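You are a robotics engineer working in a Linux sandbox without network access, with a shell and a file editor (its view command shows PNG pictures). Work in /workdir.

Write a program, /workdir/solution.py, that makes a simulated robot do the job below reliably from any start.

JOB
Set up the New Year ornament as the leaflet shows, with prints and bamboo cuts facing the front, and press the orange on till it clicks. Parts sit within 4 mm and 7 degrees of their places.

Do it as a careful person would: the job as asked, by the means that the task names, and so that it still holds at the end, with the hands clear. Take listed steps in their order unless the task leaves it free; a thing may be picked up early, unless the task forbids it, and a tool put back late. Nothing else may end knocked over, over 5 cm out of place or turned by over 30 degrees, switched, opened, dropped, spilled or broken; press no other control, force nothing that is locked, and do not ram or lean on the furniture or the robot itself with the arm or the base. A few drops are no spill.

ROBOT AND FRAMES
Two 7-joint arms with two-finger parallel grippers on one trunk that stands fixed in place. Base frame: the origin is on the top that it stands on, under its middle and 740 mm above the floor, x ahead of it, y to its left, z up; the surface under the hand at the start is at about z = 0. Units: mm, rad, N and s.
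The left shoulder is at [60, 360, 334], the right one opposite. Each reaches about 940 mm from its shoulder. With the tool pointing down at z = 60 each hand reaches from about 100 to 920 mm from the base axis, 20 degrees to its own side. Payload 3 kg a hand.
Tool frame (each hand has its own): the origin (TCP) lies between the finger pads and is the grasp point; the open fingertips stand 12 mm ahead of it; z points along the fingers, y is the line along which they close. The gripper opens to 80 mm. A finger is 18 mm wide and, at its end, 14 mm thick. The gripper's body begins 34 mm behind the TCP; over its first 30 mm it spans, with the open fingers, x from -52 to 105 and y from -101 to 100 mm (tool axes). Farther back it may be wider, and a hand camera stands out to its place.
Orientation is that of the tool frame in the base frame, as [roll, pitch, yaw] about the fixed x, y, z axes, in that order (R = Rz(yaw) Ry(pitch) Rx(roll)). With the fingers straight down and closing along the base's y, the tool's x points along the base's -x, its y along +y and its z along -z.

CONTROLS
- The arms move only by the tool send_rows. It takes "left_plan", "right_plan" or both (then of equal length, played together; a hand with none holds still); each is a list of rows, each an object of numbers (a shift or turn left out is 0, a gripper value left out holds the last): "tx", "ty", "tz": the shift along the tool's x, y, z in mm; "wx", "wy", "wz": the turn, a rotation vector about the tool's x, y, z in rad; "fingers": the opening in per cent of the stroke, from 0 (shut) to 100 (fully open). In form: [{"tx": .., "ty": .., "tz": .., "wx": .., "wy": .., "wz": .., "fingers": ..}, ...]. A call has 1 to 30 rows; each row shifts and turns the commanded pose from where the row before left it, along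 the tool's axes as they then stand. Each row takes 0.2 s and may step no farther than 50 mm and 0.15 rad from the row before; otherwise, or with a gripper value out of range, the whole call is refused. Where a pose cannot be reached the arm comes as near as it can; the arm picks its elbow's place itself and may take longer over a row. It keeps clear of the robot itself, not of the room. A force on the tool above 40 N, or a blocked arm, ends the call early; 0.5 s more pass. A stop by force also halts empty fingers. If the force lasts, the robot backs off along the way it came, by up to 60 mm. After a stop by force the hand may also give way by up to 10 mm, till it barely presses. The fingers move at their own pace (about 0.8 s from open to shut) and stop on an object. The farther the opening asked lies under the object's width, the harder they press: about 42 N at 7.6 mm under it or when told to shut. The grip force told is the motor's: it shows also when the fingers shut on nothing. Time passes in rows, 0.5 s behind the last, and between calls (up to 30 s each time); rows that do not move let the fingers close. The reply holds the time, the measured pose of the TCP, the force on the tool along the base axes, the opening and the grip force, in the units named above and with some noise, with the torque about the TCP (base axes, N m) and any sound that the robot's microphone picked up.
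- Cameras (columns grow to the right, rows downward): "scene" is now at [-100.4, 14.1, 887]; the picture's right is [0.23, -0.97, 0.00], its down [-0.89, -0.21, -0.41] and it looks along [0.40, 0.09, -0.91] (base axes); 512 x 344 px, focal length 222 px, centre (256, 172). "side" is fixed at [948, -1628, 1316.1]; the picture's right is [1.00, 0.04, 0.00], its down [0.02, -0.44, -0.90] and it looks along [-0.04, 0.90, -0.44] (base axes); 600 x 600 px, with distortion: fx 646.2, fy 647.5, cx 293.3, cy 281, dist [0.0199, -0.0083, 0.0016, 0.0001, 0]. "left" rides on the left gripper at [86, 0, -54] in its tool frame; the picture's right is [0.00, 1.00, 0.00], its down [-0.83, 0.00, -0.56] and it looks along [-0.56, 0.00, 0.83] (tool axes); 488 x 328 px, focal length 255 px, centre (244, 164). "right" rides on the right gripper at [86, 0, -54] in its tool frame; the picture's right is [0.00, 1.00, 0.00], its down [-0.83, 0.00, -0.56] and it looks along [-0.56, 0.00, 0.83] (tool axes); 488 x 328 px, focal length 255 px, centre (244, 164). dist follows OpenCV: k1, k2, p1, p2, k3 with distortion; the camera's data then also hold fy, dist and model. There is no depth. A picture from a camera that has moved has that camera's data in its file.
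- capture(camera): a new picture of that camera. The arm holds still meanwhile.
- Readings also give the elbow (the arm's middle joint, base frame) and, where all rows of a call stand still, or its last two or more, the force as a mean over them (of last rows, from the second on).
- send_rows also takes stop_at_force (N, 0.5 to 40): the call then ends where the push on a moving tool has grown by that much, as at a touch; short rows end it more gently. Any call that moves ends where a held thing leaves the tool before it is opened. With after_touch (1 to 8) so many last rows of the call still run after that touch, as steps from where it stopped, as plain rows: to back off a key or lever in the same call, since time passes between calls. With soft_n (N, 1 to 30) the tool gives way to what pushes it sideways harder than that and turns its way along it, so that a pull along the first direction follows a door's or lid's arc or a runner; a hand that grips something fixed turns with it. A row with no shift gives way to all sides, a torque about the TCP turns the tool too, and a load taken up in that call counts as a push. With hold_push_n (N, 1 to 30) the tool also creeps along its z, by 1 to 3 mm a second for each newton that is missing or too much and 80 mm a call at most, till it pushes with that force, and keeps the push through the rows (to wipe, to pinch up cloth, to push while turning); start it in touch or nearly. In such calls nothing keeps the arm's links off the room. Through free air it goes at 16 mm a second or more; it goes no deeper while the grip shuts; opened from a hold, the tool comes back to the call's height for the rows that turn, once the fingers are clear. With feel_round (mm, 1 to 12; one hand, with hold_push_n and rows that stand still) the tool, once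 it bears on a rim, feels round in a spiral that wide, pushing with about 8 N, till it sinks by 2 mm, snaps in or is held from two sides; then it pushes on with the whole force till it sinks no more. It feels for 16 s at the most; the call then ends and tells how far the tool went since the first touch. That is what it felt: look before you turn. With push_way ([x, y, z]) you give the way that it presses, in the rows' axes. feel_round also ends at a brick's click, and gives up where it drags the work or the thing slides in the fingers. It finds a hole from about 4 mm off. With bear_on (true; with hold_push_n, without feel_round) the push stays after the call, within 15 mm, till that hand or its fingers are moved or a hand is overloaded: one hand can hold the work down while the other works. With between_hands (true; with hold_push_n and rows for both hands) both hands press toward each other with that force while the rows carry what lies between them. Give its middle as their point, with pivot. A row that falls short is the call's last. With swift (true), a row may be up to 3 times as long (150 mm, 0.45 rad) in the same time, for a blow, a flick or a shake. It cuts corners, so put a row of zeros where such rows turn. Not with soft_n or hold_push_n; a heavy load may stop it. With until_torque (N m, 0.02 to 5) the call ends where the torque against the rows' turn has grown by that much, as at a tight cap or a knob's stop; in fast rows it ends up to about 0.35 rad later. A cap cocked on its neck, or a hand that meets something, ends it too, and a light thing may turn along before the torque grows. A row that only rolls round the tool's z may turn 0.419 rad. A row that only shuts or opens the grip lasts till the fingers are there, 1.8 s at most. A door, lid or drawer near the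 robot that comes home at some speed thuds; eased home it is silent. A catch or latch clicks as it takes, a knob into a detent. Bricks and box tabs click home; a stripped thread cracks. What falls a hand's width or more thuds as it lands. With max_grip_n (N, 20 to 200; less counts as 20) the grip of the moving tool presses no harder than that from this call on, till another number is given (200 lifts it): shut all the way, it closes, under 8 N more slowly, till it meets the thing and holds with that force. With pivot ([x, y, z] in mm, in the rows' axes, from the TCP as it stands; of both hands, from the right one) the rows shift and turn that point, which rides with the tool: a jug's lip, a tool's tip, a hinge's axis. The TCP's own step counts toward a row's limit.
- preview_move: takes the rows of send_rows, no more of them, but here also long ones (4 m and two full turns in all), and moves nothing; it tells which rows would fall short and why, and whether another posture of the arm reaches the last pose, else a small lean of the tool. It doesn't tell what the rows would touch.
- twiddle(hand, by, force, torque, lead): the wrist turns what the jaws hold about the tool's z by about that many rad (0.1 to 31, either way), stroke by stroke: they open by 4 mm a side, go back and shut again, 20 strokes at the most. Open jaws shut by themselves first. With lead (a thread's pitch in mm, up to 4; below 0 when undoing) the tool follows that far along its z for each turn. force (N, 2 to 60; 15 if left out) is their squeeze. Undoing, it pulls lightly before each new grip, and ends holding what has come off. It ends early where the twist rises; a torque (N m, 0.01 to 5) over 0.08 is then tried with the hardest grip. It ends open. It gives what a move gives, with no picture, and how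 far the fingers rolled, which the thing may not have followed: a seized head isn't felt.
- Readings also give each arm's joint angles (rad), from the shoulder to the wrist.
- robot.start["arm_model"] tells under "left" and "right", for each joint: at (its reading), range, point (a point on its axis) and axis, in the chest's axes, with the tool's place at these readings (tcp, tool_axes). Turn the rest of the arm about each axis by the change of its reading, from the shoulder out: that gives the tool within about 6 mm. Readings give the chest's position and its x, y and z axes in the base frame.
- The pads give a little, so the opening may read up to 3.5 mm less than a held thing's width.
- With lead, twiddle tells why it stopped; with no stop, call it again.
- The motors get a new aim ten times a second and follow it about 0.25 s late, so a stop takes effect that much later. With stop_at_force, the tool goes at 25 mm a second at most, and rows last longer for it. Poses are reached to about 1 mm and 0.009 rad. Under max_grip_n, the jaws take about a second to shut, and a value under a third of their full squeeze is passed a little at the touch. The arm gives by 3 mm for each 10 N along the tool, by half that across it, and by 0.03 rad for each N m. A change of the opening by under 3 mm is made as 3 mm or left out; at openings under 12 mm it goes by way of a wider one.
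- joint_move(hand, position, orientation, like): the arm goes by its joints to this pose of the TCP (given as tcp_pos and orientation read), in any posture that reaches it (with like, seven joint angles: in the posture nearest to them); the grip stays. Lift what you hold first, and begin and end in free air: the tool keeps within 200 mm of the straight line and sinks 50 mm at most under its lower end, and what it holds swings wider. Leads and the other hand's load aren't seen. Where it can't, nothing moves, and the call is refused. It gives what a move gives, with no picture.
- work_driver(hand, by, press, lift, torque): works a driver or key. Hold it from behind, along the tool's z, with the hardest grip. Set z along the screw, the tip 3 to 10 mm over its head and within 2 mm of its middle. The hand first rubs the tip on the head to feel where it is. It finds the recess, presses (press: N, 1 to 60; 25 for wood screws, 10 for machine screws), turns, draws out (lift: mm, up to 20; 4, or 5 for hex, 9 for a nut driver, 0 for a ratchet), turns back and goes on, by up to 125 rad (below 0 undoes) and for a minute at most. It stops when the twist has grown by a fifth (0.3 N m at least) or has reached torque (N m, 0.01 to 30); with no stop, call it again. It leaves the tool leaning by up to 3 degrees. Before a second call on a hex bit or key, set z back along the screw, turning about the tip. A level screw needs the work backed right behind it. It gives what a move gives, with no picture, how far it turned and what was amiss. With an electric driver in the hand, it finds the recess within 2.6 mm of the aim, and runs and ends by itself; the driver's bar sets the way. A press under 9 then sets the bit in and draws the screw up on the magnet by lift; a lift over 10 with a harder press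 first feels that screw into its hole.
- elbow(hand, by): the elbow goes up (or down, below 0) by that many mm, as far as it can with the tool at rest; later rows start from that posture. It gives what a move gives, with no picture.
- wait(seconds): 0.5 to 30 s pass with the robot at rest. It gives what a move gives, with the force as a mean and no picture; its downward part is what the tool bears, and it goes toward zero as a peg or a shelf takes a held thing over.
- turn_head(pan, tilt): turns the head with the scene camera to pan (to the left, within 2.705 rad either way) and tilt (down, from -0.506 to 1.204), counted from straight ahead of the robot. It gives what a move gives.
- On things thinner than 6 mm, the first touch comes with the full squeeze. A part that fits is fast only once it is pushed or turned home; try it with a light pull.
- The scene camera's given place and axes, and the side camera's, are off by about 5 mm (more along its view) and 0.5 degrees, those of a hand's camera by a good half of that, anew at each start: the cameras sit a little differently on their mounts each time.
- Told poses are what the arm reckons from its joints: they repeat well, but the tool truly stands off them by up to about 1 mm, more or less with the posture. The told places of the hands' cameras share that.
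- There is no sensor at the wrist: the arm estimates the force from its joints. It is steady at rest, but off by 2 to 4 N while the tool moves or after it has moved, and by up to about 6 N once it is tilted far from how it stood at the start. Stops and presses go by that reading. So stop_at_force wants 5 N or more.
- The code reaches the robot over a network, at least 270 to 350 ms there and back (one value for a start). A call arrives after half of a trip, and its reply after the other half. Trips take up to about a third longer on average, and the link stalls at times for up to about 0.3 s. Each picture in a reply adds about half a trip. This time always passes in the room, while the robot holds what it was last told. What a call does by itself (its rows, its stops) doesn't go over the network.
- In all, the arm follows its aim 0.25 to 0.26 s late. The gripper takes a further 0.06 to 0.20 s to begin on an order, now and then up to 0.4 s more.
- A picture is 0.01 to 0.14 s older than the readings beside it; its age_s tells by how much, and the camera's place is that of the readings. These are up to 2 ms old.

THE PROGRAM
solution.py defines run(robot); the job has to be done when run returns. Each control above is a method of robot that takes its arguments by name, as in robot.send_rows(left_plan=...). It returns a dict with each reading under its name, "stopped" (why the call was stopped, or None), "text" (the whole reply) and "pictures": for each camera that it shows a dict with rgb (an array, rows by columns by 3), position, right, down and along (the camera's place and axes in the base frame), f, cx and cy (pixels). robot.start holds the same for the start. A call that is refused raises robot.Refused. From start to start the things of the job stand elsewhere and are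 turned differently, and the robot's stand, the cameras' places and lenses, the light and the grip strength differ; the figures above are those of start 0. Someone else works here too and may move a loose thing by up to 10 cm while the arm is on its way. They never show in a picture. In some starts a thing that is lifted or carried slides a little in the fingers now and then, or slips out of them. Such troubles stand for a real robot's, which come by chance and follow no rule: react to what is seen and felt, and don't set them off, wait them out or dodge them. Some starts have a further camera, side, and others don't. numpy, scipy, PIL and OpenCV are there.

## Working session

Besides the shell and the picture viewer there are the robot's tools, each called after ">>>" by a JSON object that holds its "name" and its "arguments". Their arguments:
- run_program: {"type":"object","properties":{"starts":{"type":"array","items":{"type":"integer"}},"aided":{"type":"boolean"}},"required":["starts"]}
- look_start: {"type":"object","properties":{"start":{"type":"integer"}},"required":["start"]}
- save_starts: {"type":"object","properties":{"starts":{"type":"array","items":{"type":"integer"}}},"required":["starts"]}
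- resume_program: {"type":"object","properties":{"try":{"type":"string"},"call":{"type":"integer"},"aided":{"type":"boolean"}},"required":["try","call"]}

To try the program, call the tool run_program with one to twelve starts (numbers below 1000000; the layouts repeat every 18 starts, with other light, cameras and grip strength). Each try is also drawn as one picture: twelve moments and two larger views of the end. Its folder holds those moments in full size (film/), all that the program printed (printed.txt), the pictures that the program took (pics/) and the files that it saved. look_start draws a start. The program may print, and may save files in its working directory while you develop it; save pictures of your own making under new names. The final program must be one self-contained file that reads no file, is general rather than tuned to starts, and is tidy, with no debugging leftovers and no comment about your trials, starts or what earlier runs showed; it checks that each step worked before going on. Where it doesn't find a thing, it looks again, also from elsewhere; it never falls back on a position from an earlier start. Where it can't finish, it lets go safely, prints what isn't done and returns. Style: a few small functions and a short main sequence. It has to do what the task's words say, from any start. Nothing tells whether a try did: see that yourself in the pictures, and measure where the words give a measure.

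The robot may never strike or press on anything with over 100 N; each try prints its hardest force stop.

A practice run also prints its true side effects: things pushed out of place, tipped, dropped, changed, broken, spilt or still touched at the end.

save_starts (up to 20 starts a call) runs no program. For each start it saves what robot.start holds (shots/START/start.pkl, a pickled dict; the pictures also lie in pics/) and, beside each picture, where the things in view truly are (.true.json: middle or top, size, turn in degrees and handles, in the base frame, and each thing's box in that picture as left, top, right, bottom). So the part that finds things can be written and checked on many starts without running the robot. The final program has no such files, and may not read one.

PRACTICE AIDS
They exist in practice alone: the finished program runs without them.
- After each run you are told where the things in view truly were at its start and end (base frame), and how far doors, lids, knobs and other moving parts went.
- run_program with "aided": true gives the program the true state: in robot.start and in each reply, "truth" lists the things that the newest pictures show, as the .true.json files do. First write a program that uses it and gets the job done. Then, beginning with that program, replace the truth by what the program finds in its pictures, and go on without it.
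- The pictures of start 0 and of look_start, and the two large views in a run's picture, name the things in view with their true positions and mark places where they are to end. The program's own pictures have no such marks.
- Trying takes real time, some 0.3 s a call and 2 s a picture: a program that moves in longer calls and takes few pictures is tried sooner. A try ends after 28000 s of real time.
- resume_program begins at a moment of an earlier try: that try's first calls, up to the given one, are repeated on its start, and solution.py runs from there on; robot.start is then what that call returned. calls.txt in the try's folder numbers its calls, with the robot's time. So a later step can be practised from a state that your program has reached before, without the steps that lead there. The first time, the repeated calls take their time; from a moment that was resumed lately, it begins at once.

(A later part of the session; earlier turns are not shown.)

```bash
cd /workdir && cat src/c_parts.py
```

```text
# ---------------------------------------------------------------- the things

PAD = 55
TABLE, BLACK, INK, WHITE, PAPER = (190, 165, 125), (51, 51, 51), (58, 52, 46), (209, 210, 206), (205, 206, 203)
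GOLD, BRASS, GILT, RED, ORANGE = (190, 155, 72), (74, 58, 30), (210, 164, 77), (185, 60, 55), (195, 116, 48)
WOOD, BEECH, DIM_WOOD, BROWN = (187, 168, 130), (160, 133, 97), (128, 113, 86), (140, 110, 75)
STRAW, ROPE, CREAM, SHADE = (160, 134, 85), (85, 72, 44), (196, 186, 153), (82, 68, 50)
GREEN, PINE, CUT, PITH = (75, 129, 62), (46, 62, 43), (218, 215, 172), (180, 172, 122)
GREY, KHAKI, OCHRE, SEPIA = (90, 89, 89), (155, 140, 95), (105, 82, 45), (95, 80, 68)
UPRIGHT = pose(turn=(np.pi / 2, 0, 0))
LEAN = pose((0, -96.3, 0), (62 * DEG, 0, 0))
POLES = ((0, 6, 92), (-5.3, -3.1, 74), (5.3, -3.1, 60))
RINGS = ((-100, 18, 19), (100, 18, 19), (80, -50, 17))
BOARD_TOP = 14
ALL_ROUND, ACROSS, ALONG = range(0, 360, 10), (0, 180), (90, 270)


class Kind:
    """A mesh, its blocks, and its holds: (point, width, headings of the hand, dislike).

    `period` is the turn in degrees after which it looks the same, 0 for a round thing; `yaws` are the ways
    it may face, and `rests` the ways it may lie after a fall."""
    origin = np.eye(4)

    def __init__(self, name, skins, blocks, holds=(), period=360, yaws=None, rests=()):
        self.name, self.skins, self.blocks, self.holds, self.period = name, skins, blocks, holds, period
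        self.shape, self.yaws, self.rests = Shape(*skins), np.array(yaws or range(0, period or 1, 15)) * DEG, rests


def joined(members):
    """One kind for a group of (kind, pose). It stands for the first of them."""
    skins = [(apply(T, points), colours) for kind, T in members for points, colours in kind.skins]
    (first, T), *others = members
    group = Kind(first.name, skins, [], period=360 if others or T[2, 2] < 0.9 else first.period)
    group.origin = T
    return group


def on_side(radius, length, step):
    """The poses of a thing that lies on its side, rolled by steps of so many degrees."""
    return flat(z=radius) @ UPRIGHT @ flat(z=-length / 2, yaw=np.arange(0, 360, step) * DEG)


def clips(y, low, high, side, top):
    return [slab(rect(10, 1.7), low, high, side, top, flat(x, y + k)) for x in (-60, 60) for k in (-4.8, 4.8)]


def turned(colour, radii, heights):
    return lathe(*[(r, z, colour) for r, z in zip(radii, heights)], n=40)


def pole(x, y, z):
    outer, inner = circle(5.3, 16), circle(3.3, 16)
    return loft((outer, 28, GREEN), (outer, z + 1.6 * outer[:, 1], CUT), (inner, z + 1.6 * inner[:, 1], PITH),
                (inner * 0, z, PITH), at=flat(x, y))


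def sketch(x, y, size, board, screen=None):
    """One of the leaflet's drawings of the board, perhaps with the screen on it."""
    corners = np.array([[-39, -3], [23, -17], [40, 3], [-24, 17], [-16, 10], [32, 2], [32, 35], [-16, 44]]) * size + [x, y]
    return [decal(corners[:4], 0.1, board, LEAN)] + [decal(corners[4:], 0.2, screen, LEAN) for _ in range(bool(screen))]


def hold_on_poles(heading):
    across = spin(Z, heading * DEG)[:, 1]
    offsets = np.array(POLES) @ across
    middle = 56 * Z + across * (offsets.max() + offsets.min()) / 2
    return middle, np.ptp(offsets) + 10.4, [heading], (heading % 60 > 0) / 2


BOARD = Kind('board', [
    slab(rect(137.8, 81.8), -1, 13, BLACK), slab(octagon(22.8, 5), 14, 21, BLACK), *clips(70, 14, 31, BRASS, GOLD),
    *[tube(circle(r + 2), circle(r), 14, 22, BRASS, GOLD, BRASS, flat(x, y)) for x, y, r in RINGS],
    tube(rect(16.5, 6), rect(14.4, 3.9), 14, 26, BRASS, GOLD, BRASS, flat(-80, -52)),
    *[slab(rect(2.5, 6.4), 14, 26.5, BRASS, GOLD, flat(x, 70)) for x in (-103.5, 103.5)]],
    [block(138, 82, 0, 14), block(23, 23, 0, 21), block(106, 7, 0, 32, flat(0, 70)), block(17, 6, 0, 27, flat(-80, -52)),
     *[drum(r + 2, 0, 22, flat(x, y)) for x, y, r in RINGS]], [((0, 0, 27.5), 45.6, ACROSS + ALONG, 0)])
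HOLDER = Kind('holder', [
    slab(rect(130, 45), 0, 8, BEECH, (175, 148, 109)), *clips(30, 8, 28, BEECH, BEECH),
    tube(rect(9.5, 5.5), rect(7.3, 3.4), 8, 26, BEECH, BEECH, DIM_WOOD, flat(-50, -30)),
    tube(rect(16.5, 6), rect(14.4, 3.9), 8, 22, BEECH, BEECH, DIM_WOOD, flat(60, -30))],
    [block(130, 45, 0, 28)])
LEAFLET = Kind('leaflet', [
    slab(rect(210, 148.5) + [0, 151.5], -1.5, 0, PAPER, at=LEAN), *sketch(-149, 220, 1.08, BLACK),
    *sketch(-50, 207, 0.83, GREY, OCHRE), *sketch(149, 207, 0.85, GREY, KHAKI), *sketch(-27, 37, 1.29, BLACK, OCHRE),
    *sketch(49, 120, 1, GREY, KHAKI), *sketch(150, 120, 1, GREY, KHAKI), *sketch(-152, 32, 1, GREY, KHAKI),
    *[decal(rect(a, b) + [x, y], 0.1, colour, LEAN) for x, y, a, b, colour in (
        (126, 49.5, 57, 34.5, BLACK), (-144, 130, 42, 31, KHAKI), (-43, 126, 43, 27, KHAKI), (60, 228, 38, 21, KHAKI),
        (48, 197, 46, 9, GREY))], decal(octagon(21, 7) + [126, 49], 0.2, KHAKI, LEAN)],
    [block(215, 152, -60, 6, LEAN @ flat(0, 150)), block(215, 60, 0, 170, flat(0, 45))], yaws=range(-135, -40, 10))
FOOT = Kind('foot', [
    tube(octagon(27, 7.6), octagon(24.5, 6.2), 0, 44, WOOD, WOOD, DIM_WOOD), slab(octagon(24.5, 6.2), 0, 0.2, SHADE),
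    *[slab(circle(7, 16) + [0, 22], 26, 27.1, SHADE, at=flat(yaw=k * np.pi / 2) @ UPRIGHT) for k in range(4)]],
    [block(27, 27, 0, 44, corner=8)], [((0, 0, 30), 54, ACROSS + ALONG, 0)], period=90, rests=on_side(27, 44, 360))
SCREEN = Kind('screen', [
    slab(rect(99.9, 1.9), 0, 124.9, SEPIA, INK), decal(rect(97.7, 60) + [0, 62.4], 2, GILT, UPRIGHT),
    decal(circle(12.2, 16) + [64.3, 102.2], 2.1, RED, UPRIGHT)],
    [block(100, 2, 0, 125)], [((-32, 0, 106), 4, [0], 0), ((32, 0, 106), 4, [180], 0), ((0, 0, 106), 4, ACROSS, 3)])
TRAY = Kind('tray', [
    loft((octagon(0, 0), 7.3, WOOD), (octagon(50, 16), 7.3, WOOD), (octagon(50, 16), 25, WOOD),
         (octagon(47, 14.2), 25, DIM_WOOD), (octagon(47, 14.2), 11, BEECH), (octagon(0, 0), 11, BEECH)),
    slab(octagon(22.8, 5), 0, 7.3, DIM_WOOD), lathe((45, 11.2, RED), (38, 11.2, WHITE), (0, 11.2, WHITE), n=4),
    slab(circle(6, 16), 11, 21.5, WOOD, at=flat(0, -5)),
    tube(rect(9.5, 5.5), rect(7.35, 3.45), 11, 29, (135, 50, 45), RED, (110, 35, 35), flat(0, 38))],
    [block(50, 50, 8, 25, corner=22, wall=3), block(50, 50, 8, 11, corner=22), drum(6, 0, 21.5, flat(0, -5)),
     block(9.5, 5.5, 11, 29, flat(0, 38))],
    [((0, -5, 25.5), 12, ALL_ROUND, 0.5), ((0, -48.5, 25.5), 3, ACROSS, 0),
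     ((-48.5, 0, 25.5), 3, ALONG, 0), ((48.5, 0, 25.5), 3, ALONG, 0)])
LARGE = Kind('large mochi', [
    turned(WHITE, (7, 22, 26.9, 29, 28, 26.9, 23.6, 17.9, 10, 5, 5, 4, 0),
           (0, 0, 1.8, 6.5, 14.4, 18.7, 22.6, 25.2, 25.7, 25.7, 32.2, 33.8, 33.8))],
    [drum(29, 0, 26), drum(5, 0, 34)], [((0, 0, 20), 58, ALL_ROUND, 0)], period=0)
FAN = Kind('fan', [
    slab(np.vstack([[0, 40], arc(56, 58 * DEG) + [0, 50]]), -1.5, 1.5, RED, at=UPRIGHT), slab(rect(5.9, 2), 0, 50, INK),
    slab(circle(11, 16) + [0, 89], 1, 1.7, GILT, at=UPRIGHT)],
    [block(6, 2, 0, 60), block(30, 1.5, 55, 106), block(48, 1.5, 68, 96)], [((0, 0, 88), 3, ACROSS, 0)])
SMALL = Kind('small mochi', [
    turned(WHITE, (6, 17.6, 21.1, 22.9, 22.1, 21.1, 18.5, 14.2, 8, 3.5, 3.5, 2.5, 0),
           (0, 0, 1.8, 5.5, 12.2, 15.6, 18.7, 20.9, 21.2, 21.2, 27.6, 29, 29))],
    [drum(23, 0, 22), drum(4, 0, 29)], [((0, 0, 17), 46, ALL_ROUND, 0)], period=0)
FRUIT = Kind('orange', [
    turned(ORANGE, (4, 7, 10.9, 13.8, 15.2, 14.5, 12.4, 8.8, 3, 0), (0, 0, 2.6, 6.2, 11, 15.8, 19.5, 22.5, 24.2, 24.2))],
    [drum(15, 0, 25)], [((0, 0, 16.5), 30, ALL_ROUND, 0)], period=0)
TUB = Kind('tub', [
    lathe((0, 0, STRAW), (16.7, 0, STRAW), (17.2, 12.1, ROPE), (17.2, 15.5, STRAW), (17.2, 25.1, ROPE),
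          (17.2, 28.5, STRAW), (17.1, 33.8, STRAW), (13.7, 33.8, ROPE), (12.8, 5, (46, 37, 23)), (0, 5, ROPE))],
    [drum(17, 0, 34)], [((0, 0, 30), 34, ALL_ROUND, 0)], period=0, rests=on_side(17, 34, 360))
BAMBOO = Kind('bamboo', [slab(circle(11.5), 0, 28, PINE), *[pole(*p) for p in POLES]],
              [drum(11.5, 0, 36), *[drum(5.2, 0, z + 8, flat(x, y)) for x, y, z in POLES]],
              [hold_on_poles(heading) for heading in ALL_ROUND], rests=on_side(11.5, 100, 40))
BARREL = Kind('barrel', [
    lathe((0, 0, CREAM), (14.3, 0, CREAM), (15.9, 10, BROWN), (15.9, 11.8, CREAM), (16.2, 21, CREAM),
          (15.5, 32.7, BROWN), (15.5, 34.7, CREAM), (15, 36, CREAM), (0, 36, CREAM)),
    loft(*[(-np.vstack([arc(16.4, 37 * DEG, 9), arc(15, 37 * DEG, 9)[::-1]]), z, RED) for z in (11.8, 32.4)])],
    [drum(16, 0, 36)], [((0, 0, 30), 32, ALL_ROUND, 0)], rests=on_side(16, 36, 60))
PLAQUE = Kind('plaque', [
    slab(rect(13, 2.5), 0, 66, WOOD), decal([(9, 42.3), (8.4, 60.3), (-3.5, 60.3), (-7, 55), (-7, 42.3)], 2.6, SEPIA, UPRIGHT),
    decal([(5.4, 16.7), (8.5, 24), (8, 35), (-8, 35), (-8.7, 24), (-5.6, 16.7)], 2.6, INK, UPRIGHT)],
    [block(13, 2.5, 0, 66)], [((0, 0, 52), 26, ALONG, 0), ((0, 0, 52), 5, ACROSS, 0)], rests=on_side(2.5, 66, 180))
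SLOTS = {SCREEN: flat(0, 30, 8), FAN: flat(-50, -30, 8), PLAQUE: flat(60, -30, 8)}


class Node:
    """A pose within a parent's; a fit to pictures may adjust it."""

    def __init__(self, T=np.eye(4), parent=None):
        self.T, self.parent = T, parent

    def chain(self):
        return (self.parent.chain() if self.parent else []) + [self]

    def world(self):
        return self.parent.world() @ self.T if self.parent else self.T

    def attach(self, parent, T=None):
        """Hands it to another parent, at the given pose in the base frame or where it is."""
        T = self.world() if T is None else T
        self.parent, self.T = parent, inv(parent.world()) @ T if parent else T


class Thing(Node):
    def __init__(self, kind, T=np.eye(4), parent=None):
        super().__init__(T, parent)
        self.kind, self.shape, self.name, self.lost = kind, kind.shape, kind.name, False

    def blocks(self):
        return [(self.world() @ T, *rest) for T, *rest in self.kind.blocks]

    def centre(self):
        return apply(self.world(), self.shape.middle)

    def upright(self):
        return self.world()[2, 2] > np.cos(15 * DEG)
```

```bash
cd /workdir && cat src/h_grasp.py
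```

```text
# ---------------------------------------------------------------- choosing a grasp

DOWN = np.diag([-1.0, 1.0, -1.0, 1.0])
SPARE_TO_TAKE, SPARE_TO_LEAVE = (9, 14, 22), (7, 11)  # by how much the jaws may stand wider than the part
HEIGHTS = flat(z=np.array([0, 7, 15, 25, 40, 60, 90, 130])[:, None])
SIGHT = balls(2, np.linspace((80, 0, -49), (30, 0, -12), 14))  # from a hand's camera towards its fingers


@functools.cache
def grasps(kind, lying):
    """Tool poses in a thing's frame, widths, dislikes, and families: grasps that only its symmetry tells apart.

    A thing that lies may have to be taken with the very tips."""
    rows = [(flat(*point, heading * DEG) @ pose(turn=(0, pitch * DEG, 0)) @ DOWN @ flat(z=-back), width,
             dislike + back / 3, (k, pitch, back, heading % kind.period if kind.period else 0))
            for k, (point, width, headings, dislike) in enumerate(kind.holds)
            for heading in headings for pitch in range(0, 360, 10) for back in range(0, 1 + 16 * lying, 4)]
    holds, widths, dislikes, families = map(np.array, zip(*rows))
    return holds, widths, dislikes, np.unique(families, axis=0, return_inverse=True)[1].ravel()


def hand_room(tools, widths, spares, blocks):
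    """For each tool pose the opening that leaves the most room on the way down to it, and that room."""
    openings = np.clip(np.add.outer(spares, widths), 14, 80)
    rooms = np.tile(clearance(carried(HEIGHTS @ tools, HAND_BODY), blocks, far=12).min(0), (len(spares), 1))
    free = rooms[0] > -2
    for room, opening in zip(rooms, openings if free.any() else ()):
        fingers = finger_balls(HEIGHTS @ tools[free], opening[free])
        room[free] = np.minimum(room[free], clearance(fingers, blocks, far=12).min(0))
    best = (rooms + openings / 100).argmax(0), np.arange(len(tools))
    return openings[best], rooms[best]


def postures_over(cell, arm, tools, slack):
    """For each tool pose the best posture in free air from which to go straight down to it, and its cost."""
    height = headroom(cell, tools, arm.rough_hand())
    Q = arm.postures(flat(z=np.minimum([0 * height, height, height + 30], 500)) @ tools)
    cost = np.nan_to_num(arm.strain(Q).max(0) + norm(Q[2] - Q[0]) / 2, nan=np.inf)
    few = np.argsort(cost, 1)[:, :21:3]
    Q, cost = np.nan_to_num(np.take_along_axis(Q[:2], few[None, ..., None], 2)), np.take_along_axis(cost, few, 1)
    low, parked = arm.rough_balls(Q[0]), cell.other(arm).rough_balls(PARKED)
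    room = np.minimum.reduce([clearance(low[..., 5:16, :], cell.blocks(), 40) - 10, cell.robot_room(low, parked),
                              cell.room(arm, Q[1], parked)])
    cost = np.where(room > -3 * slack, cost + 3 * np.exp(-np.maximum(room, -9) / 10), np.inf)
    best = np.arange(len(tools)), cost.argmin(1)
    return Q[1][best], cost[best]


class Approaches:
    """Ways for the hands to come down to each of some tool poses, with their openings, postures and costs."""

    def __init__(self, cell, arms, tools, widths, spares, blocks, slack=0):
        tilt = np.arccos(np.clip(-tools[:, 2, 2], -1, 1))
        steep, room, self.opening = tilt < 65 * DEG, np.full(len(tools), -np.inf), np.zeros(len(tools))
        if steep.any():
            self.opening[steep], room[steep] = hand_room(tools[steep], widths[steep], spares, blocks)
        free = room > 0.8 - slack
        self.q, self.cost = np.zeros((len(arms), len(tools), 7)), np.full((len(arms), len(tools)), np.inf)
        for k, arm in enumerate(arms if free.any() else ()):
            self.q[k, free], cost = postures_over(cell, arm, tools[free], slack)
            blind = clearance(carried(HEIGHTS[1] @ tools[free], SIGHT), blocks) < 0
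            self.cost[k, free] = cost + 8 * np.exp(-room[free] / 3) + 2 * tilt[free] ** 2 + 4 * blind


def blocks_with(cell, thing, T):
    """What is in the way once the thing stands at this pose."""
    return cell.blocks([thing]) + Thing(thing.kind, T).blocks()


def ways_to_take(cell, thing):
    holds, widths, *_ = grasps(thing.kind, not thing.upright())
    return Approaches(cell, cell.arms, thing.world() @ holds, widths, SPARE_TO_TAKE, cell.blocks())


def ways_to_leave(cell, thing, goal):
    holds, widths, *_ = grasps(thing.kind, not thing.upright())
    return Approaches(cell, cell.arms, goal @ holds, widths, SPARE_TO_LEAVE, blocks_with(cell, thing, goal))


class Pick:
    """The best grasp that serves both to take a thing and to set it at a goal; its cost is infinite if none does."""

    def __init__(self, cell, thing, goal=None):
        holds, widths, dislikes, family = grasps(thing.kind, not thing.upright())
        self.thing, self.taking = thing, ways_to_take(cell, thing)
        costs = self.taking.cost + dislikes
        if goal is not None:
            self.leaving, alike = ways_to_leave(cell, thing, goal), np.full(costs.shape, np.inf)
            np.minimum.at(alike, (slice(None), family), self.leaving.cost)
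            costs += alike[:, family]
        a, k = np.unravel_index(costs.argmin(), costs.shape)
        self.arm, self.q, self.cost = cell.arms[a], self.taking.q[a, k], costs[a, k]
        self.hold, self.width, self.opening = holds[k], widths[k], self.taking.opening[k]


def ways_to_place(cell, arm, poses):
    """Ways to set the held thing at each of these poses, which differ only in where it faces."""
    return Approaches(cell, [arm], poses @ inv(arm.load.T), np.full(len(poses), arm.span), SPARE_TO_LEAVE,
                      blocks_with(cell, arm.load, poses[0]), slack=1.5)


def plan_place(cell, arm, goal):
    """The posture over the goal and the opening to let go with. A thing that is alike all round is turned to suit."""
    thing = arm.load
    turns = flat(yaw=np.arange(0, 360, thing.kind.period or 10) * DEG)
    ways = ways_to_place(cell, arm, goal @ turns)
    cost = ways.cost[0] + norm((ways.q[0] - arm.q) * JOINT_WEIGHTS) / 8
    if cost.min() == np.inf:
        raise NoWay(f'the hand has no room to set the {thing.name} there')
    thing.T = thing.T @ inv(turns[cost.argmin()])
    return ways.q[0, cost.argmin()], ways.opening[cost.argmin()]


def free_spots(cell):
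    """Roomy spots on the table, the best first, each as poses that face all ways."""
    spots = grid(range(200, 601, 40), range(-520, 521, 40), [0])
    room = clearance(balls(0, spots + 12 * Z)[:, None], cell.blocks() + cell.body, -np.inf, 130)
    worth, fit_for_use = room - norm(spots - [380, 0, 0]) / 12, (room > 65) & on_table(cell.table + [0, 0, 70], spots)
    spots = peaks(flat(*spots[fit_for_use].T), worth[fit_for_use], 14, 90, np.pi)
    return spots[:, None] @ flat(yaw=np.arange(0, 360, 30) * DEG)


def stopover(cell, thing, *ways):
    """A pose on a free spot where the thing can be handled with a good grasp of each of these ways."""
    (holds, widths, *_), options = grasps(thing.kind, not thing.upright()), []
    for poses in free_spots(cell):
        cost = 0
        for way in ways:
            good = np.argsort(way.cost.min(0) + 99 * (holds[:, 2, 2] > -np.cos(65 * DEG)))[:16]
            there = Approaches(cell, cell.arms, (poses[:, None] @ holds[good]).reshape(-1, 4, 4),
                               np.tile(widths[good], len(poses)), SPARE_TO_TAKE, cell.blocks([thing]))
            costs = there.cost.reshape(2, len(poses), -1) + way.cost[:, None, good]
            cost = cost + (costs.min((0, 2)) if thing.kind.period else np.full(len(poses), costs.min()))
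        options += [(cost.min(), poses[cost.argmin()])] * int(cost.min() < np.inf)
        if len(options) == 3:
            break
    if not options:
        raise NoWay(f'there is no free spot for the {thing.name}')
    return min(options, key=lambda option: option[0])[1]
```

```bash
cd /workdir && cat src/i_job.py src/j_main.py
```

```text
# ---------------------------------------------------------------- taking and setting a part

GRIP, TOUCH, BUMP = 25, 7, 12  # N
FAST, SLID = np.array([[0.3, 0.4, 0.3, DEG, 0.3 * DEG, DEG], [4, 0.4, 4, DEG, 5 * DEG, DEG]])  # play in the fingers
NUDGES = [(0, 0), (0, 0), (1.3, 0.4), (-1.3, -0.4), (-0.4, 1.3), (0.4, -1.3)]


class Seat:
    """A part's place on its base; `depth` is how far it sinks into or onto what holds it there."""

    def __init__(self, thing, base, place, depth):
        self.thing, self.base, self.place, self.depth, self.tries = thing, base, place, depth, 0

    def goal(self):
        front = self.base if self.base.kind.period else self.base.chain()[0]
        return flat(*self.base.world()[:3, 3], yaw_of(front.world())) @ self.place

    def miss(self):
        """How far the part is beside and above its place, and by how many degrees it is tilted and turned."""
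        T, period = inv(self.goal()) @ self.thing.world(), self.thing.kind.period * DEG
        turn = abs((yaw_of(T) + period / 2) % period - period / 2) if period else 0
        return np.array([norm(T[:2, 3]), T[2, 3], np.arccos(min(T[2, 2], 1)) / DEG, turn / DEG])

    def taken(self):
        return (abs(self.miss()) < ((3, 2.5, 5.5, 5) if self.depth else (8, 3, 5.5, 180))).all()

    def accept(self):
        """Takes the part as resting on its base, whatever height and slight tilt the pictures gave."""
        T = self.thing.world()
        axes = T[:3, :3] if self.thing.kind in SLOTS else spin(Z, yaw_of(T))
        self.thing.attach(self.thing.parent, frame(axes, [*T[:2, 3], self.goal()[2, 3]]))


def seize(cell, pick, force):
    """Brings the hand down to a thing, as its camera guides it, and shuts the fingers."""
    arm, thing, shots = pick.arm, pick.thing, []
    cell.make_way(arm)
    cell.travel(arm, pick.q)
    cell.grip(arm, pick.opening)
    above = apply(thing.world(), thing.shape.corners)[:, 2].max() + 25 - (thing.world() @ pick.hold)[2, 3]
    play = leeway(1, 1, 0.5, 0.5) if thing.parent else leeway(2, 3, 0.7, 0.1) if thing.upright() else leeway(2, 8, tilt=2)
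    for height, least in ((above, 0.35), (0, 0.35), (None, -0.1)):
        shots += cell.shoot(arm)
        fit(shots, [thing], cell.things, {thing: play})
        LOG('take', cell, thing, shots[-1:])
        if seen(cell, shots[-1:], thing) < least:
            raise Lost(thing)
        if height is not None and cell.slide(arm, flat(z=height) @ thing.world() @ pick.hold, stop_at_force=BUMP):
            raise Lost(thing)
    cell.grip(arm, 0, max_grip_n=force)
    LOG('gripped %s %.1f of %.1f pitch %.0f cost %.0f' % (arm.side, arm.width, pick.width, np.arcsin(pick.hold[2, 0]) / DEG, pick.cost), cell, thing, [])
    if not max(pick.width - 4.5, 0.35 * pick.width) < arm.width < pick.width + 3:
        cell.grip(arm, pick.opening)
        raise Lost(thing)


def along_pads(T):
    """What the shut fingers allow of a move in the tool's frame: they centre a part and square it up."""
    shift, turn = twist(T).reshape(2, 3)
    return pose(shift * (X + Z), turn * Y)


def take(cell, pick):
    """Picks a part up."""
    arm, thing = pick.arm, pick.thing
    seize(cell, pick, GRIP)
    thing.T = along_pads(inv(arm.tool) @ thing.world() @ pick.hold) @ inv(pick.hold)
    thing.parent, arm.slip.T, arm.load, arm.span = arm.slip, np.eye(4), thing, pick.width
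    cell.rise(arm)


def slides(cell, shots, arm):
    """Guesses at how the load may have slid in the fingers. Some parts can roll, and no tilt shows on the orange."""
    thing, up = arm.load, arm.tool[2, :3] * (X + Z)
    tips, rolls = (0.1 if thing.kind is FRUIT else 1), (1 if thing.kind in (TRAY, BAMBOO, BARREL) else 0.01)
    across, down, tilt, roll = grid(range(-8, 9), range(-3, 15), (-3, 0, 3), (-12, 0, 12)).T
    moves = frame(spin(Y, tilt * tips * DEG), np.outer(across, np.cross(Y, up)) - np.outer(down, up))
    poses = moves @ thing.T @ flat(yaw=roll * rolls * DEG)
    scores = sum(shot.edge_match(thing, cell.things, arm.slip.world() @ poses) for shot in shots)
    loose = {arm.slip: SLID * [1, 1, 1, 1, tips, 1], thing: leeway(0.01, 5 * rolls, tilt=0.01)}
    return [(T, loose) for T in (thing.T, *peaks(poses, scores, 3, 3, np.pi))]


def watch(cell, arms, seat):
    """Measures the held part against its base."""
    shots, thing, slip = cell.shoot(*arms), seat.thing, arms[0].slip
    slip.T = np.eye(4)
    best_fit(cell, shots, thing, seat.base, [(thing.T, {slip: FAST}), *slides(cell, shots, arms[0])])
    thing.T, slip.T = along_pads(slip.T) @ thing.T, slip.T @ inv(along_pads(slip.T))
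    LOG('watch', cell, thing, shots, seat)
    return shots


def steer(arm, goal):
    """The tool pose that takes the load to the goal. A slight turn is left out, as it would be less exact."""
    now = arm.load.world()
    if apart(now, goal)[1] * max(arm.load.shape.radius, 50) < 0.7:
        return frame(arm.aim[:3, :3], arm.tool[:3, 3] + goal[:3, 3] - now[:3, 3])
    return arm.reckoned(goal @ inv(now) @ arm.stance.T)


def bring_watcher(cell, arm, seat):
    """Puts the other hand where it sees the part go in. Gives the arms whose cameras are of use."""
    thing, goal = seat.thing, seat.goal()
    lower = arm.postures(goal @ inv(thing.T))
    lower = arm.rough_balls(lower[np.nan_to_num(norm(lower - arm.q), nan=np.inf).argmin()])
    others = np.vstack([arm.rough_balls(arm.q), np.nan_to_num(lower)])
    own = unit((arm.tool @ arm.mount.T - arm.tool)[:3, 3] * [1, 1, 0])
    front = goal[:3, 1] * (2 if thing.kind in (BAMBOO, BARREL, *SLOTS) else 0.5)
    watcher = cell.aim_camera([cell.other(arm)], goal[:3, 3] + (seat.depth + 8) * Z, (200, 240, 280, 340), (40, 50, 60),
                              lambda towards: towards @ front + 3 * (towards @ own) ** 2, seat.base.chain(), others)
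    return [arm, watcher] if watcher else [arm]


def hover(cell, arm, seat):
    """Carries the part to above its place. Gives the arms that watch it, and the opening to let go with."""
    cell.make_way(arm)
    cell.travel(arm, plan_place(cell, arm, seat.goal())[0])
    shots = watch(cell, [arm], seat)
    base = seat.base.chain()[0]
    LOG('base %.2f %.2f/%d' % (seen(cell, shots, base), *support(shots, [base], cell.things)), cell, None, None)
    share, count = support(shots, [base], cell.things)
    if seat.depth and count > 100 and share < 0.25:
        raise Lost(base)
    q, opening = plan_place(cell, arm, seat.goal())
    cell.travel(arm, q)
    return bring_watcher(cell, arm, seat), opening


def line_up(cell, arms, seat, height):
    """Brings the part exactly over its place, so much above what will take it."""
    for _ in range(3):
        cell.reach(arms[0], steer(arms[0], flat(z=seat.depth + height) @ seat.goal()), stop_at_force=BUMP)
        watch(cell, arms, seat)
        if (abs(seat.miss() - [0, seat.depth + height, 0, 0]) < np.array([1.3, 2, 1.5, 1.5]) * height / 4).all():
            return


def press(cell, arm):
    """Pushes down ever harder till it clicks. Gives whether it did."""
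    for push in (20, 30, 30):
        if 'snap' not in cell.heard and 'click' not in cell.heard:
            cell.call('send_rows', **{f'{arm.side}_plan': [{}] * 12}, hold_push_n=push, max_grip_n=1.4 * push,
                      push_way=(-arm.tool[2, :3]).tolist())
            arm.aim = arm.tool
            LOG('pressed %s %s z %.1f' % (arm.force, cell.heard, arm.tool[2, 3]), cell, None, None)
    return 'snap' in cell.heard or 'click' in cell.heard


def insert(cell, arms, seat):
    """Lets the part sink into its place. Where it meets a rim, it is lifted and tried again a little aside."""
    arm = arms[0]
    line_up(cell, arms, seat, 20)
    for nudge in NUDGES:
        line_up(cell, arms, seat, 4)
        tool, cell.heard = steer(arm, seat.goal() @ flat(*nudge, 0.5)), ''
        cell.reach(arm, flat(z=seat.depth + 2.5) @ tool)
        stopped = cell.slide(arm, tool, step=1.3, stop_at_force=TOUCH)
        LOG('inserted %s %s' % (bool(stopped), arm.force), cell, seat.thing, [])
        watch(cell, arms, seat)
        if seat.thing.kind is not FRUIT and seat.taken():
            return
        if seat.thing.kind is FRUIT and seat.miss()[1] < 4.5 and press(cell, arm):
            return seat.thing.attach(arm.slip, seat.goal())
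        cell.reach(arm, flat(z=max(seat.depth + 4 - seat.miss()[1], 3)) @ arm.aim, step=5)
    raise Trouble(f'the {seat.thing.name} does not go into its place')


def put(cell, arm, seat):
    """Sets the held part in its place and lets go."""
    arms, opening = hover(cell, arm, seat)
    insert(cell, arms, seat)
    seat.thing.attach(seat.base if seat.depth else None)
    arm.load = None
    cell.grip(arm, opening)
    cell.rise(arm)
    shots = cell.shoot(*arms)
    sure = measure(cell, shots, seat.thing) > 0.4
    LOG('verify', cell, seat.thing, shots, seat)
    if not (sure and seat.taken()):
        raise Lost(seat.thing)
    seat.accept()
# ---------------------------------------------------------------- the job

def leaflet_steps(things):
    """The seats, in the order of the leaflet."""
    def the(kind, number=0):
        return [thing for thing in things if thing.kind is kind][number]
    board = the(BOARD)
    return [Seat(the(FOOT), board, flat(0, 0, 14), 7), Seat(the(SCREEN), board, flat(0, 70, 14), 18),
            Seat(the(TRAY), the(FOOT), flat(0, 0, 36.7), 7.5),
            Seat(the(LARGE), the(TRAY), flat(0, -5, 11), 11), Seat(the(FAN), the(TRAY), flat(0, 38, 11), 18),
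            Seat(the(SMALL), the(LARGE), flat(0, 0, 25.7), 8),
            Seat(the(FRUIT), the(SMALL), flat(0, 0, 21.2), 8),
            Seat(the(TUB), board, flat(-100, 18, 14), 8), Seat(the(TUB, 1), board, flat(100, 18, 14), 8),
            Seat(the(BAMBOO), the(TUB), flat(0, 0, 5), 29), Seat(the(BAMBOO, 1), the(TUB, 1), flat(0, 0, 5), 29),
            Seat(the(BARREL), board, flat(80, -50, 14), 8), Seat(the(PLAQUE), board, flat(-80, -52, 14), 12)]


def loose_parts(cell):
    """The parts that stand on the bare table."""
    return [thing for thing in cell.things if not thing.parent and thing.kind not in (BOARD, HOLDER, LEAFLET)]


def spot_seat(cell, thing, T):
    return Seat(thing, cell.board, inv(cell.board.world()) @ T, 0)


def lay_down(cell, arm):
    """Stands the held part on a free spot, or back in its slot."""
    thing = arm.load
    if thing.kind in SLOTS:
        return put(cell, arm, Seat(thing, cell.holder, SLOTS[thing.kind], 20))
    for poses in free_spots(cell):
        cost = ways_to_place(cell, arm, poses).cost[0]
        if cost.min() < np.inf:
            return put(cell, arm, spot_seat(cell, thing, poses[cost.argmin()]))
    raise NoWay(f'there is no free spot for the {thing.name}')


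def persist(cell, step, *arguments, tries=10):
    """Does a step. After a mishap the hands rise, lost things are looked for, and it is tried in another way."""
    for attempt in range(tries):
        try:
            for arm in cell.arms:
                arm.whim = DICE.normal(0, min(attempt, 3) / 4, 7)
                if attempt:
                    cell.rise(arm)
            for thing in cell.things:
                if thing.lost:
                    find_again(cell, thing)
                    thing.lost = False
            return step(cell, *arguments)
        except Trouble as trouble:
            LOG('TROUBLE %s' % trouble, cell, None, None)
            if attempt == tries - 1:
                raise
            print(f'Trying again, as {trouble}.')


def move(cell, pick, seat):
    if pick.cost == np.inf:
        raise NoWay(f'no hand has room to take the {seat.thing.name}')
    take(cell, pick)
    put(cell, pick.arm, seat)


def set_aside(cell, thing, *ways):
    """Stands a part on a free spot, where it suits these ways of handling it."""
    spot = stopover(cell, thing, ways_to_take(cell, thing), *ways)
    LOG('aside to %s' % spot[:2, 3], cell, thing, [])
    move(cell, Pick(cell, thing, spot), spot_seat(cell, thing, spot))


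def clear_around(cell, T, thing):
    """Sets aside the loose part that stands nearest to a pose, save this one."""
    near = [part for part in loose_parts(cell) if part is not thing and apart(part.T, T)[0] < 220]
    for part in sorted(near, key=lambda part: apart(part.T, T)[0] * DICE.uniform(0.8, 1.2)):
        if Pick(cell, part).cost < np.inf:
            return set_aside(cell, part)
    raise NoWay(f'no hand has room for the {thing.name}')


def choose(cell, seat):
    """The best pick for a seat. Of two parts that are alike, the handier becomes the seat's."""
    thing = seat.thing
    parts = [thing] if thing.parent else [part for part in loose_parts(cell) if part.kind is thing.kind]
    for part in parts:
        if part.kind in (BAMBOO, BARREL) and part.upright():
            study(cell, part)
    pick = min([Pick(cell, part, seat.goal()) for part in parts], key=lambda p: (p.cost, p.taking.cost.min()))
    thing.T, pick.thing.T, pick.thing = pick.thing.T, thing.T, thing
    return pick


def set_up(cell, seat):
    """Brings a part to its seat. Where no one grasp will do, it or a neighbour is first stood elsewhere."""
    thing = seat.thing
    if thing.parent is seat.base and seat.taken():
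        return seat.accept()
    for arm in cell.arms:
        if arm.load is thing and seat.tries < 2:
            seat.tries += 1
            return put(cell, arm, seat)
        if arm.load:
            lay_down(cell, arm)
    seat.tries = 0
    for _ in range(6):
        pick = choose(cell, seat)
        sure_of_front = thing.upright() or thing.kind not in (BAMBOO, BARREL)
        if pick.cost < np.inf and sure_of_front:
            return move(cell, pick, seat)
        if pick.leaving.cost.min() == np.inf:
            clear_around(cell, seat.goal(), thing)
        elif pick.taking.cost.min() == np.inf or thing.kind in SLOTS:
            clear_around(cell, thing.world(), thing)
        else:
            set_aside(cell, thing, pick.leaving)
    raise NoWay(f'no hand has room for the {thing.name}')


def withdraw(cell):
    """Empties the hands and parks them."""
    for arm in cell.arms:
        if arm.load:
            lay_down(cell, arm)
    for arm in cell.arms:
        cell.make_way(arm)


def run(robot):
    cell, to_do = Cell(robot), None
    try:
        persist(cell, survey, tries=3)
        to_do = leaflet_steps(cell.things)
        while to_do:
            persist(cell, set_up, to_do[0])
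            to_do.pop(0)
    except Trouble as trouble:
        print(f'Not done, as {trouble}:', ', '.join(seat.thing.name for seat in to_do) if to_do else 'all parts')
    for thing in cell.things:
        thing.lost = False
    try:
        persist(cell, withdraw, tries=4)
    except Trouble as trouble:
        print(f'The hands are not parked, as {trouble}.')
```

```bash
cd /workdir && cat src/d_vision.py
```

```text
# ---------------------------------------------------------------- pictures

def tint(rgb):
    """Brightness and two hues, in units of their usual scatter."""
    r, g, b = np.moveaxis(np.log(np.maximum(np.float32(rgb), 0) + 14), -1, 0)
    hues = 4 * np.arcsinh(7.5 * (r - g) - 0.67), 3.5 * np.arcsinh(5.3 * b - 2.65 * (r + g) + 1.33)
    return np.stack([1.6 * (r + g + b), *hues], -1)


def agreement(a, b):
    """Log likelihood that two tints are of one colour."""
    return np.maximum(-dot(a - b, a - b) / 2, -4)


class Shot:
    """A picture from a hand's camera, with the robot's balls as they then stood and the table's edges."""

    def __init__(self, arm, picture, robot_balls, table):
        self.arm, self.stance, self.balls, self.table = arm, arm.stance, robot_balls, table
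        self.f, self.centre = picture['f'], np.array([picture['cx'], picture['cy']]) - 0.5
        self.image = cv2.GaussianBlur(picture['rgb'].astype(np.float32), (0, 0), 0.5)
        self.size = np.array(self.image.shape[1::-1])

    def balance(self):
        """Scales the colours so that the table looks the same in every camera and light."""
        self.image /= self.arm.gain
        self.tint = tint(self.image)

    def exposed(self, colours):
        """Colours as this camera can show them."""
        return np.minimum(colours, 253 / self.arm.gain)

    def pad_colour(self):
        """The colour of the open fingers' pads, which stay dark where the table is overexposed."""
        pads = grid((7, 9, 11), (-49, -47, -45, 45, 47, 49), (3, 5, 7))
        u, v = self.pixels(apply(inv(self.arm.mount.T), pads)).astype(int).T
        return np.median(self.image[v, u], 0)

    def camera(self):
        return self.stance.T @ self.arm.mount.T

    def view(self, thing):
        return inv(self.camera()) @ thing.world()

    def pixels(self, points):
        return points[..., :2] / np.maximum(points[..., 2:], 1) * self.f + self.centre

    def rays(self, pixels):
        return np.c_[(pixels - self.centre) / self.f, np.ones(len(pixels))]

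    def within(self, pixels):
        return ((pixels > 3) & (pixels < self.size - 4)).all(-1)

    def trace(self, rays, things):
        """Depth and colour of what each ray meets; NaN where the colour is not known."""
        camera, along = self.camera(), unit(rays)
        depth = -camera[2, 3] / np.minimum(rays @ camera[2, :3], -1e-3)
        spot = apply(camera, rays * depth[:, None])
        colour = np.where(on_table(self.table, spot)[:, None], TABLE, np.nan)
        for thing in things:
            view, shape = self.view(thing), thing.shape
            near = np.flatnonzero(norm(np.cross(along, apply(view, shape.middle))) < shape.radius)
            if len(near):
                faces = apply(view, shape.faces.reshape(-1, 3)).reshape(-1, 3, 3)
                front = np.flatnonzero(dot(shape.normals @ view[:3, :3].T, faces[:, 0]) < -1e-3)
                which, nearness = cast(faces[front], rays[near])
                hit = nearness * depth[near] > 1
                depth[near[hit]], colour[near[hit]] = 1 / nearness[hit], shape.lit(thing.world(), front[which[hit]])
        spheres = carried(inv(camera), self.balls)
        spheres = spheres[(norm(spheres[:, :3]) > spheres[:, 3] + 30) & (spheres[:, 2] > 0)].astype(np.float32)
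        ahead = along.astype(np.float32) @ spheres[:, :3].T
        inside = (spheres[:, 3] + 1.5) ** 2 - dot(spheres[:, :3], spheres[:, :3]) + ahead ** 2
        robot = np.where((inside > 0) & (ahead > 0), ahead - np.sqrt(abs(inside)), np.inf).min(1) * along[:, 2]
        colour[robot < depth] = np.nan
        return np.minimum(depth, robot), colour

    def outline(self, thing, things):
        """Points on the edges that a thing should show, their directions, and the colour steps across them."""
        view, shape = self.view(thing), thing.shape
        ends = apply(view, shape.ends.reshape(-1, 3)).reshape(-1, 2, 3)
        facing = dot(shape.sides @ view[:3, :3].T, ends.mean(1)[:, None]) < 0
        edges = np.flatnonzero(facing.any(1) & shape.marked | (facing[:, 0] != facing[:, 1]))
        lengths = norm(ends[edges, 1] - ends[edges, 0]) / np.maximum(ends[edges, :, 2].mean(1), 80) * self.f
        run, step = np.r_[0, np.cumsum(lengths)], max(2, lengths.sum() / 1200)
        marks = np.arange(step / 2, run[-1], step)
        k = np.searchsorted(run, marks) - 1
        first, way = shape.ends[edges[k], 0], np.diff(shape.ends[edges[k]], axis=1)[:, 0]
        points, way = first + way * ((marks - run[k]) / lengths[k])[:, None], unit(way)
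        seen, pixels, normals = self.project(thing, points, way)
        keep = self.within(pixels) & (seen[:, 2] > 25)
        points, way, seen, pixels, normals = (a[keep] for a in (points, way, seen, pixels, normals))
        depth, colour = self.trace(self.rays(np.vstack([pixels + k * normals for k in (0, -0.7, 0.7)])), things)
        keep, (_, before, after) = np.split(depth, 3)[0] > seen[:, 2] - 0.6, np.split(self.exposed(colour), 3)
        return points[keep], way[keep], (after - before)[keep]

    def project(self, thing, points, way):
        """Edge points in the camera's frame, their pixels, and the edges' normals in the picture."""
        view = self.view(thing)
        seen, pixels = apply(view, points), self.pixels(apply(view, points))
        return seen, pixels, unit(self.pixels(apply(view, points + 0.1 * way)) - pixels) @ [[0, -1], [1, 0]]

    def seek(self, pixels, normals, steps, reach, lenience=0.45):
        """How far along each normal the picture has an edge, and how clearly (0 to 1).

        An edge with other colours than expected, as beside a shadow, counts by the share `lenience`."""
        s, rows = np.arange(-np.ceil(reach) - 1, np.ceil(reach) + 1.1, 0.5), np.arange(len(pixels))
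        line, side = pixels[:, None] + normals[:, None] * s[:, None], (normals @ [[0, 1], [-1, 0]])[:, None]
        profile = sum(cv2.remap(self.image, np.float32(line + k * side), None, cv2.INTER_CUBIC) for k in (-1, 0, 1)) / 3
        slope, s = profile[:, 2:] - profile[:, :-2], s[2:-2]
        expected = np.maximum(dot(slope, unit(steps)[:, None]), lenience * norm(slope))
        answer = np.where(norm(steps)[:, None] > 45, expected, norm(slope))
        left, middle, right = answer[:, :-2], answer[:, 1:-1], answer[:, 2:]
        peaks = np.where((middle >= left) & (middle > right), middle, 0) * np.exp(-(s / reach) ** 2 / 2)
        best = peaks.argmax(1)
        a, b, c, strength = left[rows, best], middle[rows, best], right[rows, best], peaks[rows, best]
        offset = s[best] + np.clip((a - c) / np.minimum(a - 2 * b + c, -1e-6), -1, 1) / 4
        return offset, np.clip(strength / 25, 0, 1) * (strength > 4)

    def edge_match(self, thing, things, poses):
        """For each pose near the thing's present one, how well its edges would lie on those in the picture."""
        points, way, steps = (a[::2] for a in self.outline(thing, things))
        if not len(points):
            return np.zeros(len(poses))
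        normals, soft = self.project(thing, points, way)[2], cv2.GaussianBlur(self.image, (0, 0), 1.2)
        pixels = self.pixels(apply(inv(self.camera()) @ poses, points))
        before, after = (cv2.remap(soft, np.float32(pixels + k * normals), None, cv2.INTER_LINEAR) for k in (-1.5, 1.5))
        answer = np.where(norm(steps) > 45, dot(after - before, unit(steps)), norm(after - before) / 2)
        return (np.clip(answer, 0, 25) * self.within(pixels)).sum(1) / (len(points) + 40)

    def bare_table(self):
        """The points of the table's plane that nothing of the robot hides, and their colours."""
        pixels = grid(*(range(8, n - 8, 6) for n in self.size))
        depth, colour = self.trace(self.rays(pixels), [])
        free = ~np.isnan(colour[:, 0])
        u, v = pixels[free].astype(int).T
        return apply(self.camera(), self.rays(pixels[free]) * depth[free, None]), cv2.blur(self.image, (7, 7))[v, u]

    def set_backdrop(self, things):
        """Notes for each pixel how near the known things are, and how well they explain its colour."""
        columns, rows = self.size // 4
        depth, colour = self.trace(self.rays(grid(range(rows), range(columns))[:, ::-1] * 4 + 1.5), things)
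        self.depth, colour = (cv2.resize(np.float32(a).reshape(rows, columns, -1), tuple(self.size.tolist()),
                                         interpolation=cv2.INTER_NEAREST) for a in (depth, colour))
        fits = [agreement(self.tint, tint(self.exposed(colour * k))) - abs(k - 1) for k in (1.15, 1, 0.8, 0.62)]
        self.explained = np.nan_to_num(np.max(fits, 0), nan=-0.5)

    def strangeness(self, points):
        """How badly the backdrop explains the pixels around the points (0 to 4); NaN where they are out of view."""
        seen = apply(inv(self.camera()), points)
        pixels = self.pixels(seen)
        u, v = np.clip(pixels, 0, self.size - 1).astype(int).T
        in_view = self.within(pixels) & (seen[:, 2] > 25) & (seen[:, 2] < self.depth[v, u] + 6)
        return np.where(in_view, -cv2.blur(self.explained, (9, 9))[v, u], np.nan)

    def likeness(self, kind, poses, dots):
        """For each pose, how much better the thing explains the colours than the backdrop, and its area in view."""
        shape, views = kind.shape, np.float32(inv(self.camera()) @ poses)
        score, area = np.zeros((2, len(poses)))
        middle = apply(views, shape.middle)
        which = np.flatnonzero((abs(middle[:, :2]) < middle[:, 2:] * self.size / 2 / self.f + shape.radius).all(1))
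        normals = shape.normals[shape.dot_faces[:dots]]
        expected = tint(self.exposed(shape.lit(poses[0], shape.dot_faces[:dots])))
        for part in np.array_split(which, len(which) * dots // 200000 + 1):
            eyes, points = inv(views[part])[:, :3, 3], apply(views[part], np.float32(shape.dots[:dots]))
            pixels, depth = self.pixels(points), np.maximum(points[..., 2], 60)
            u, v = np.moveaxis(np.clip(pixels + 0.5, 0, self.size - 1).astype(int), -1, 0)
            shown = shape.shown[((eyes - shape.middle) @ shape.SIDES.T).argmax(1), :dots] & self.within(pixels)
            shown &= (depth > 60) & (depth < self.depth[v, u] + 6)
            facing = np.maximum(eyes @ normals.T - dot(normals, shape.dots[:dots]), 0)
            facing *= facing > 0.2 * depth  # a glancing view shows reflections
            weight = shown * facing * shape.area / dots * self.f ** 2 / (depth * depth * depth)
            gain = agreement(self.tint[v, u], expected) - self.explained[v, u]
            score[part], area[part] = (weight * gain).sum(1), weight.sum(1)
        return score, area


def on_table(table, points):
    return (points[:, :2] @ table[:, :2].T + table[:, 2] < 0).all(1)


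def leeway(shift, turn, lift=None, tilt=None):
    """How far a fit may move a node (one sigma, in mm and degrees), along and about its own axes."""
    lift, tilt = lift or shift, tilt or turn
    return np.array([shift, shift, lift, tilt * DEG, tilt * DEG, turn * DEG])


def fit(shots, subjects, things, loose, reaches=(4, 3, 2, 1.5, 1.5)):
    """Adjusts the loose nodes (node: leeway) till the subjects' edges lie on those in the pictures."""
    nodes, outlines = list(loose), {}
    before, sigma = [inv(node.T) for node in nodes], np.concatenate(list(loose.values()))
    for turn, reach in enumerate(reaches):
        slopes, offsets, weights = [np.zeros((0, len(sigma)))], [[]], [[]]
        for shot, thing in itertools.product(shots, subjects):
            if turn == 0 or reaches[turn - 1] > 3:
                outlines[shot, thing] = shot.outline(thing, things)
            points, way, steps = outlines[shot, thing]
            if not len(points):
                continue
            seen, pixels, normals = shot.project(thing, points, way)
            offset, weight = shot.seek(pixels, normals, steps, reach)
            pull = np.c_[normals, -dot(normals, seen[:, :2]) / seen[:, 2]] * shot.f / seen[:, 2:]
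            slope = np.zeros((len(points), len(nodes), 6))
            for sign, chain in ((1, thing.chain()), (-1, (shot.stance, shot.arm.mount))):
                T = inv(shot.camera())
                for node in chain:
                    T = T @ node.T
                    if node in loose:
                        levers = np.cross(seen - T[:3, 3], pull)
                        slope[:, nodes.index(node)] += sign * np.c_[pull @ T[:3, :3], levers @ T[:3, :3]]
            slopes.append(slope.reshape(len(points), -1))
            offsets.append(offset)
            weights.append(weight * 80 / (80 + weight.sum()))  # a mesh's flaws are common to all its points
        J, offset, weight = map(np.concatenate, (slopes, offsets, weights))
        moved, change = np.concatenate([twist(T @ node.T) for T, node in zip(before, nodes)]), np.zeros(len(sigma))
        for scale in reach / np.array([1.5, 2, 3, 4, 4]):
            W = J.T * weight / (1 + ((offset - J @ change) / scale) ** 2)
            change = np.linalg.solve(W @ J + np.diag(sigma ** -2), W @ offset - moved / sigma ** 2)
        for node, step in zip(nodes, change.reshape(-1, 2, 3)):
            node.T = node.T @ pose(*step)


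def support(shots, subjects, things):
    """The share of the subjects' strong edges that the pictures show within a pixel, and their number."""
    found = expected = 0
    for shot, thing in itertools.product(shots, subjects):
        points, way, steps = shot.outline(thing, things)
        strong = norm(steps) > 45
        if strong.any():
            _, pixels, normals = shot.project(thing, points[strong], way[strong])
            offset, weight = shot.seek(pixels, normals, steps[strong], 1.5, lenience=0)
            found, expected = found + ((abs(offset) < 1) & (weight > 0.2)).sum(), expected + strong.sum()
    return found / max(expected, 1), expected
```

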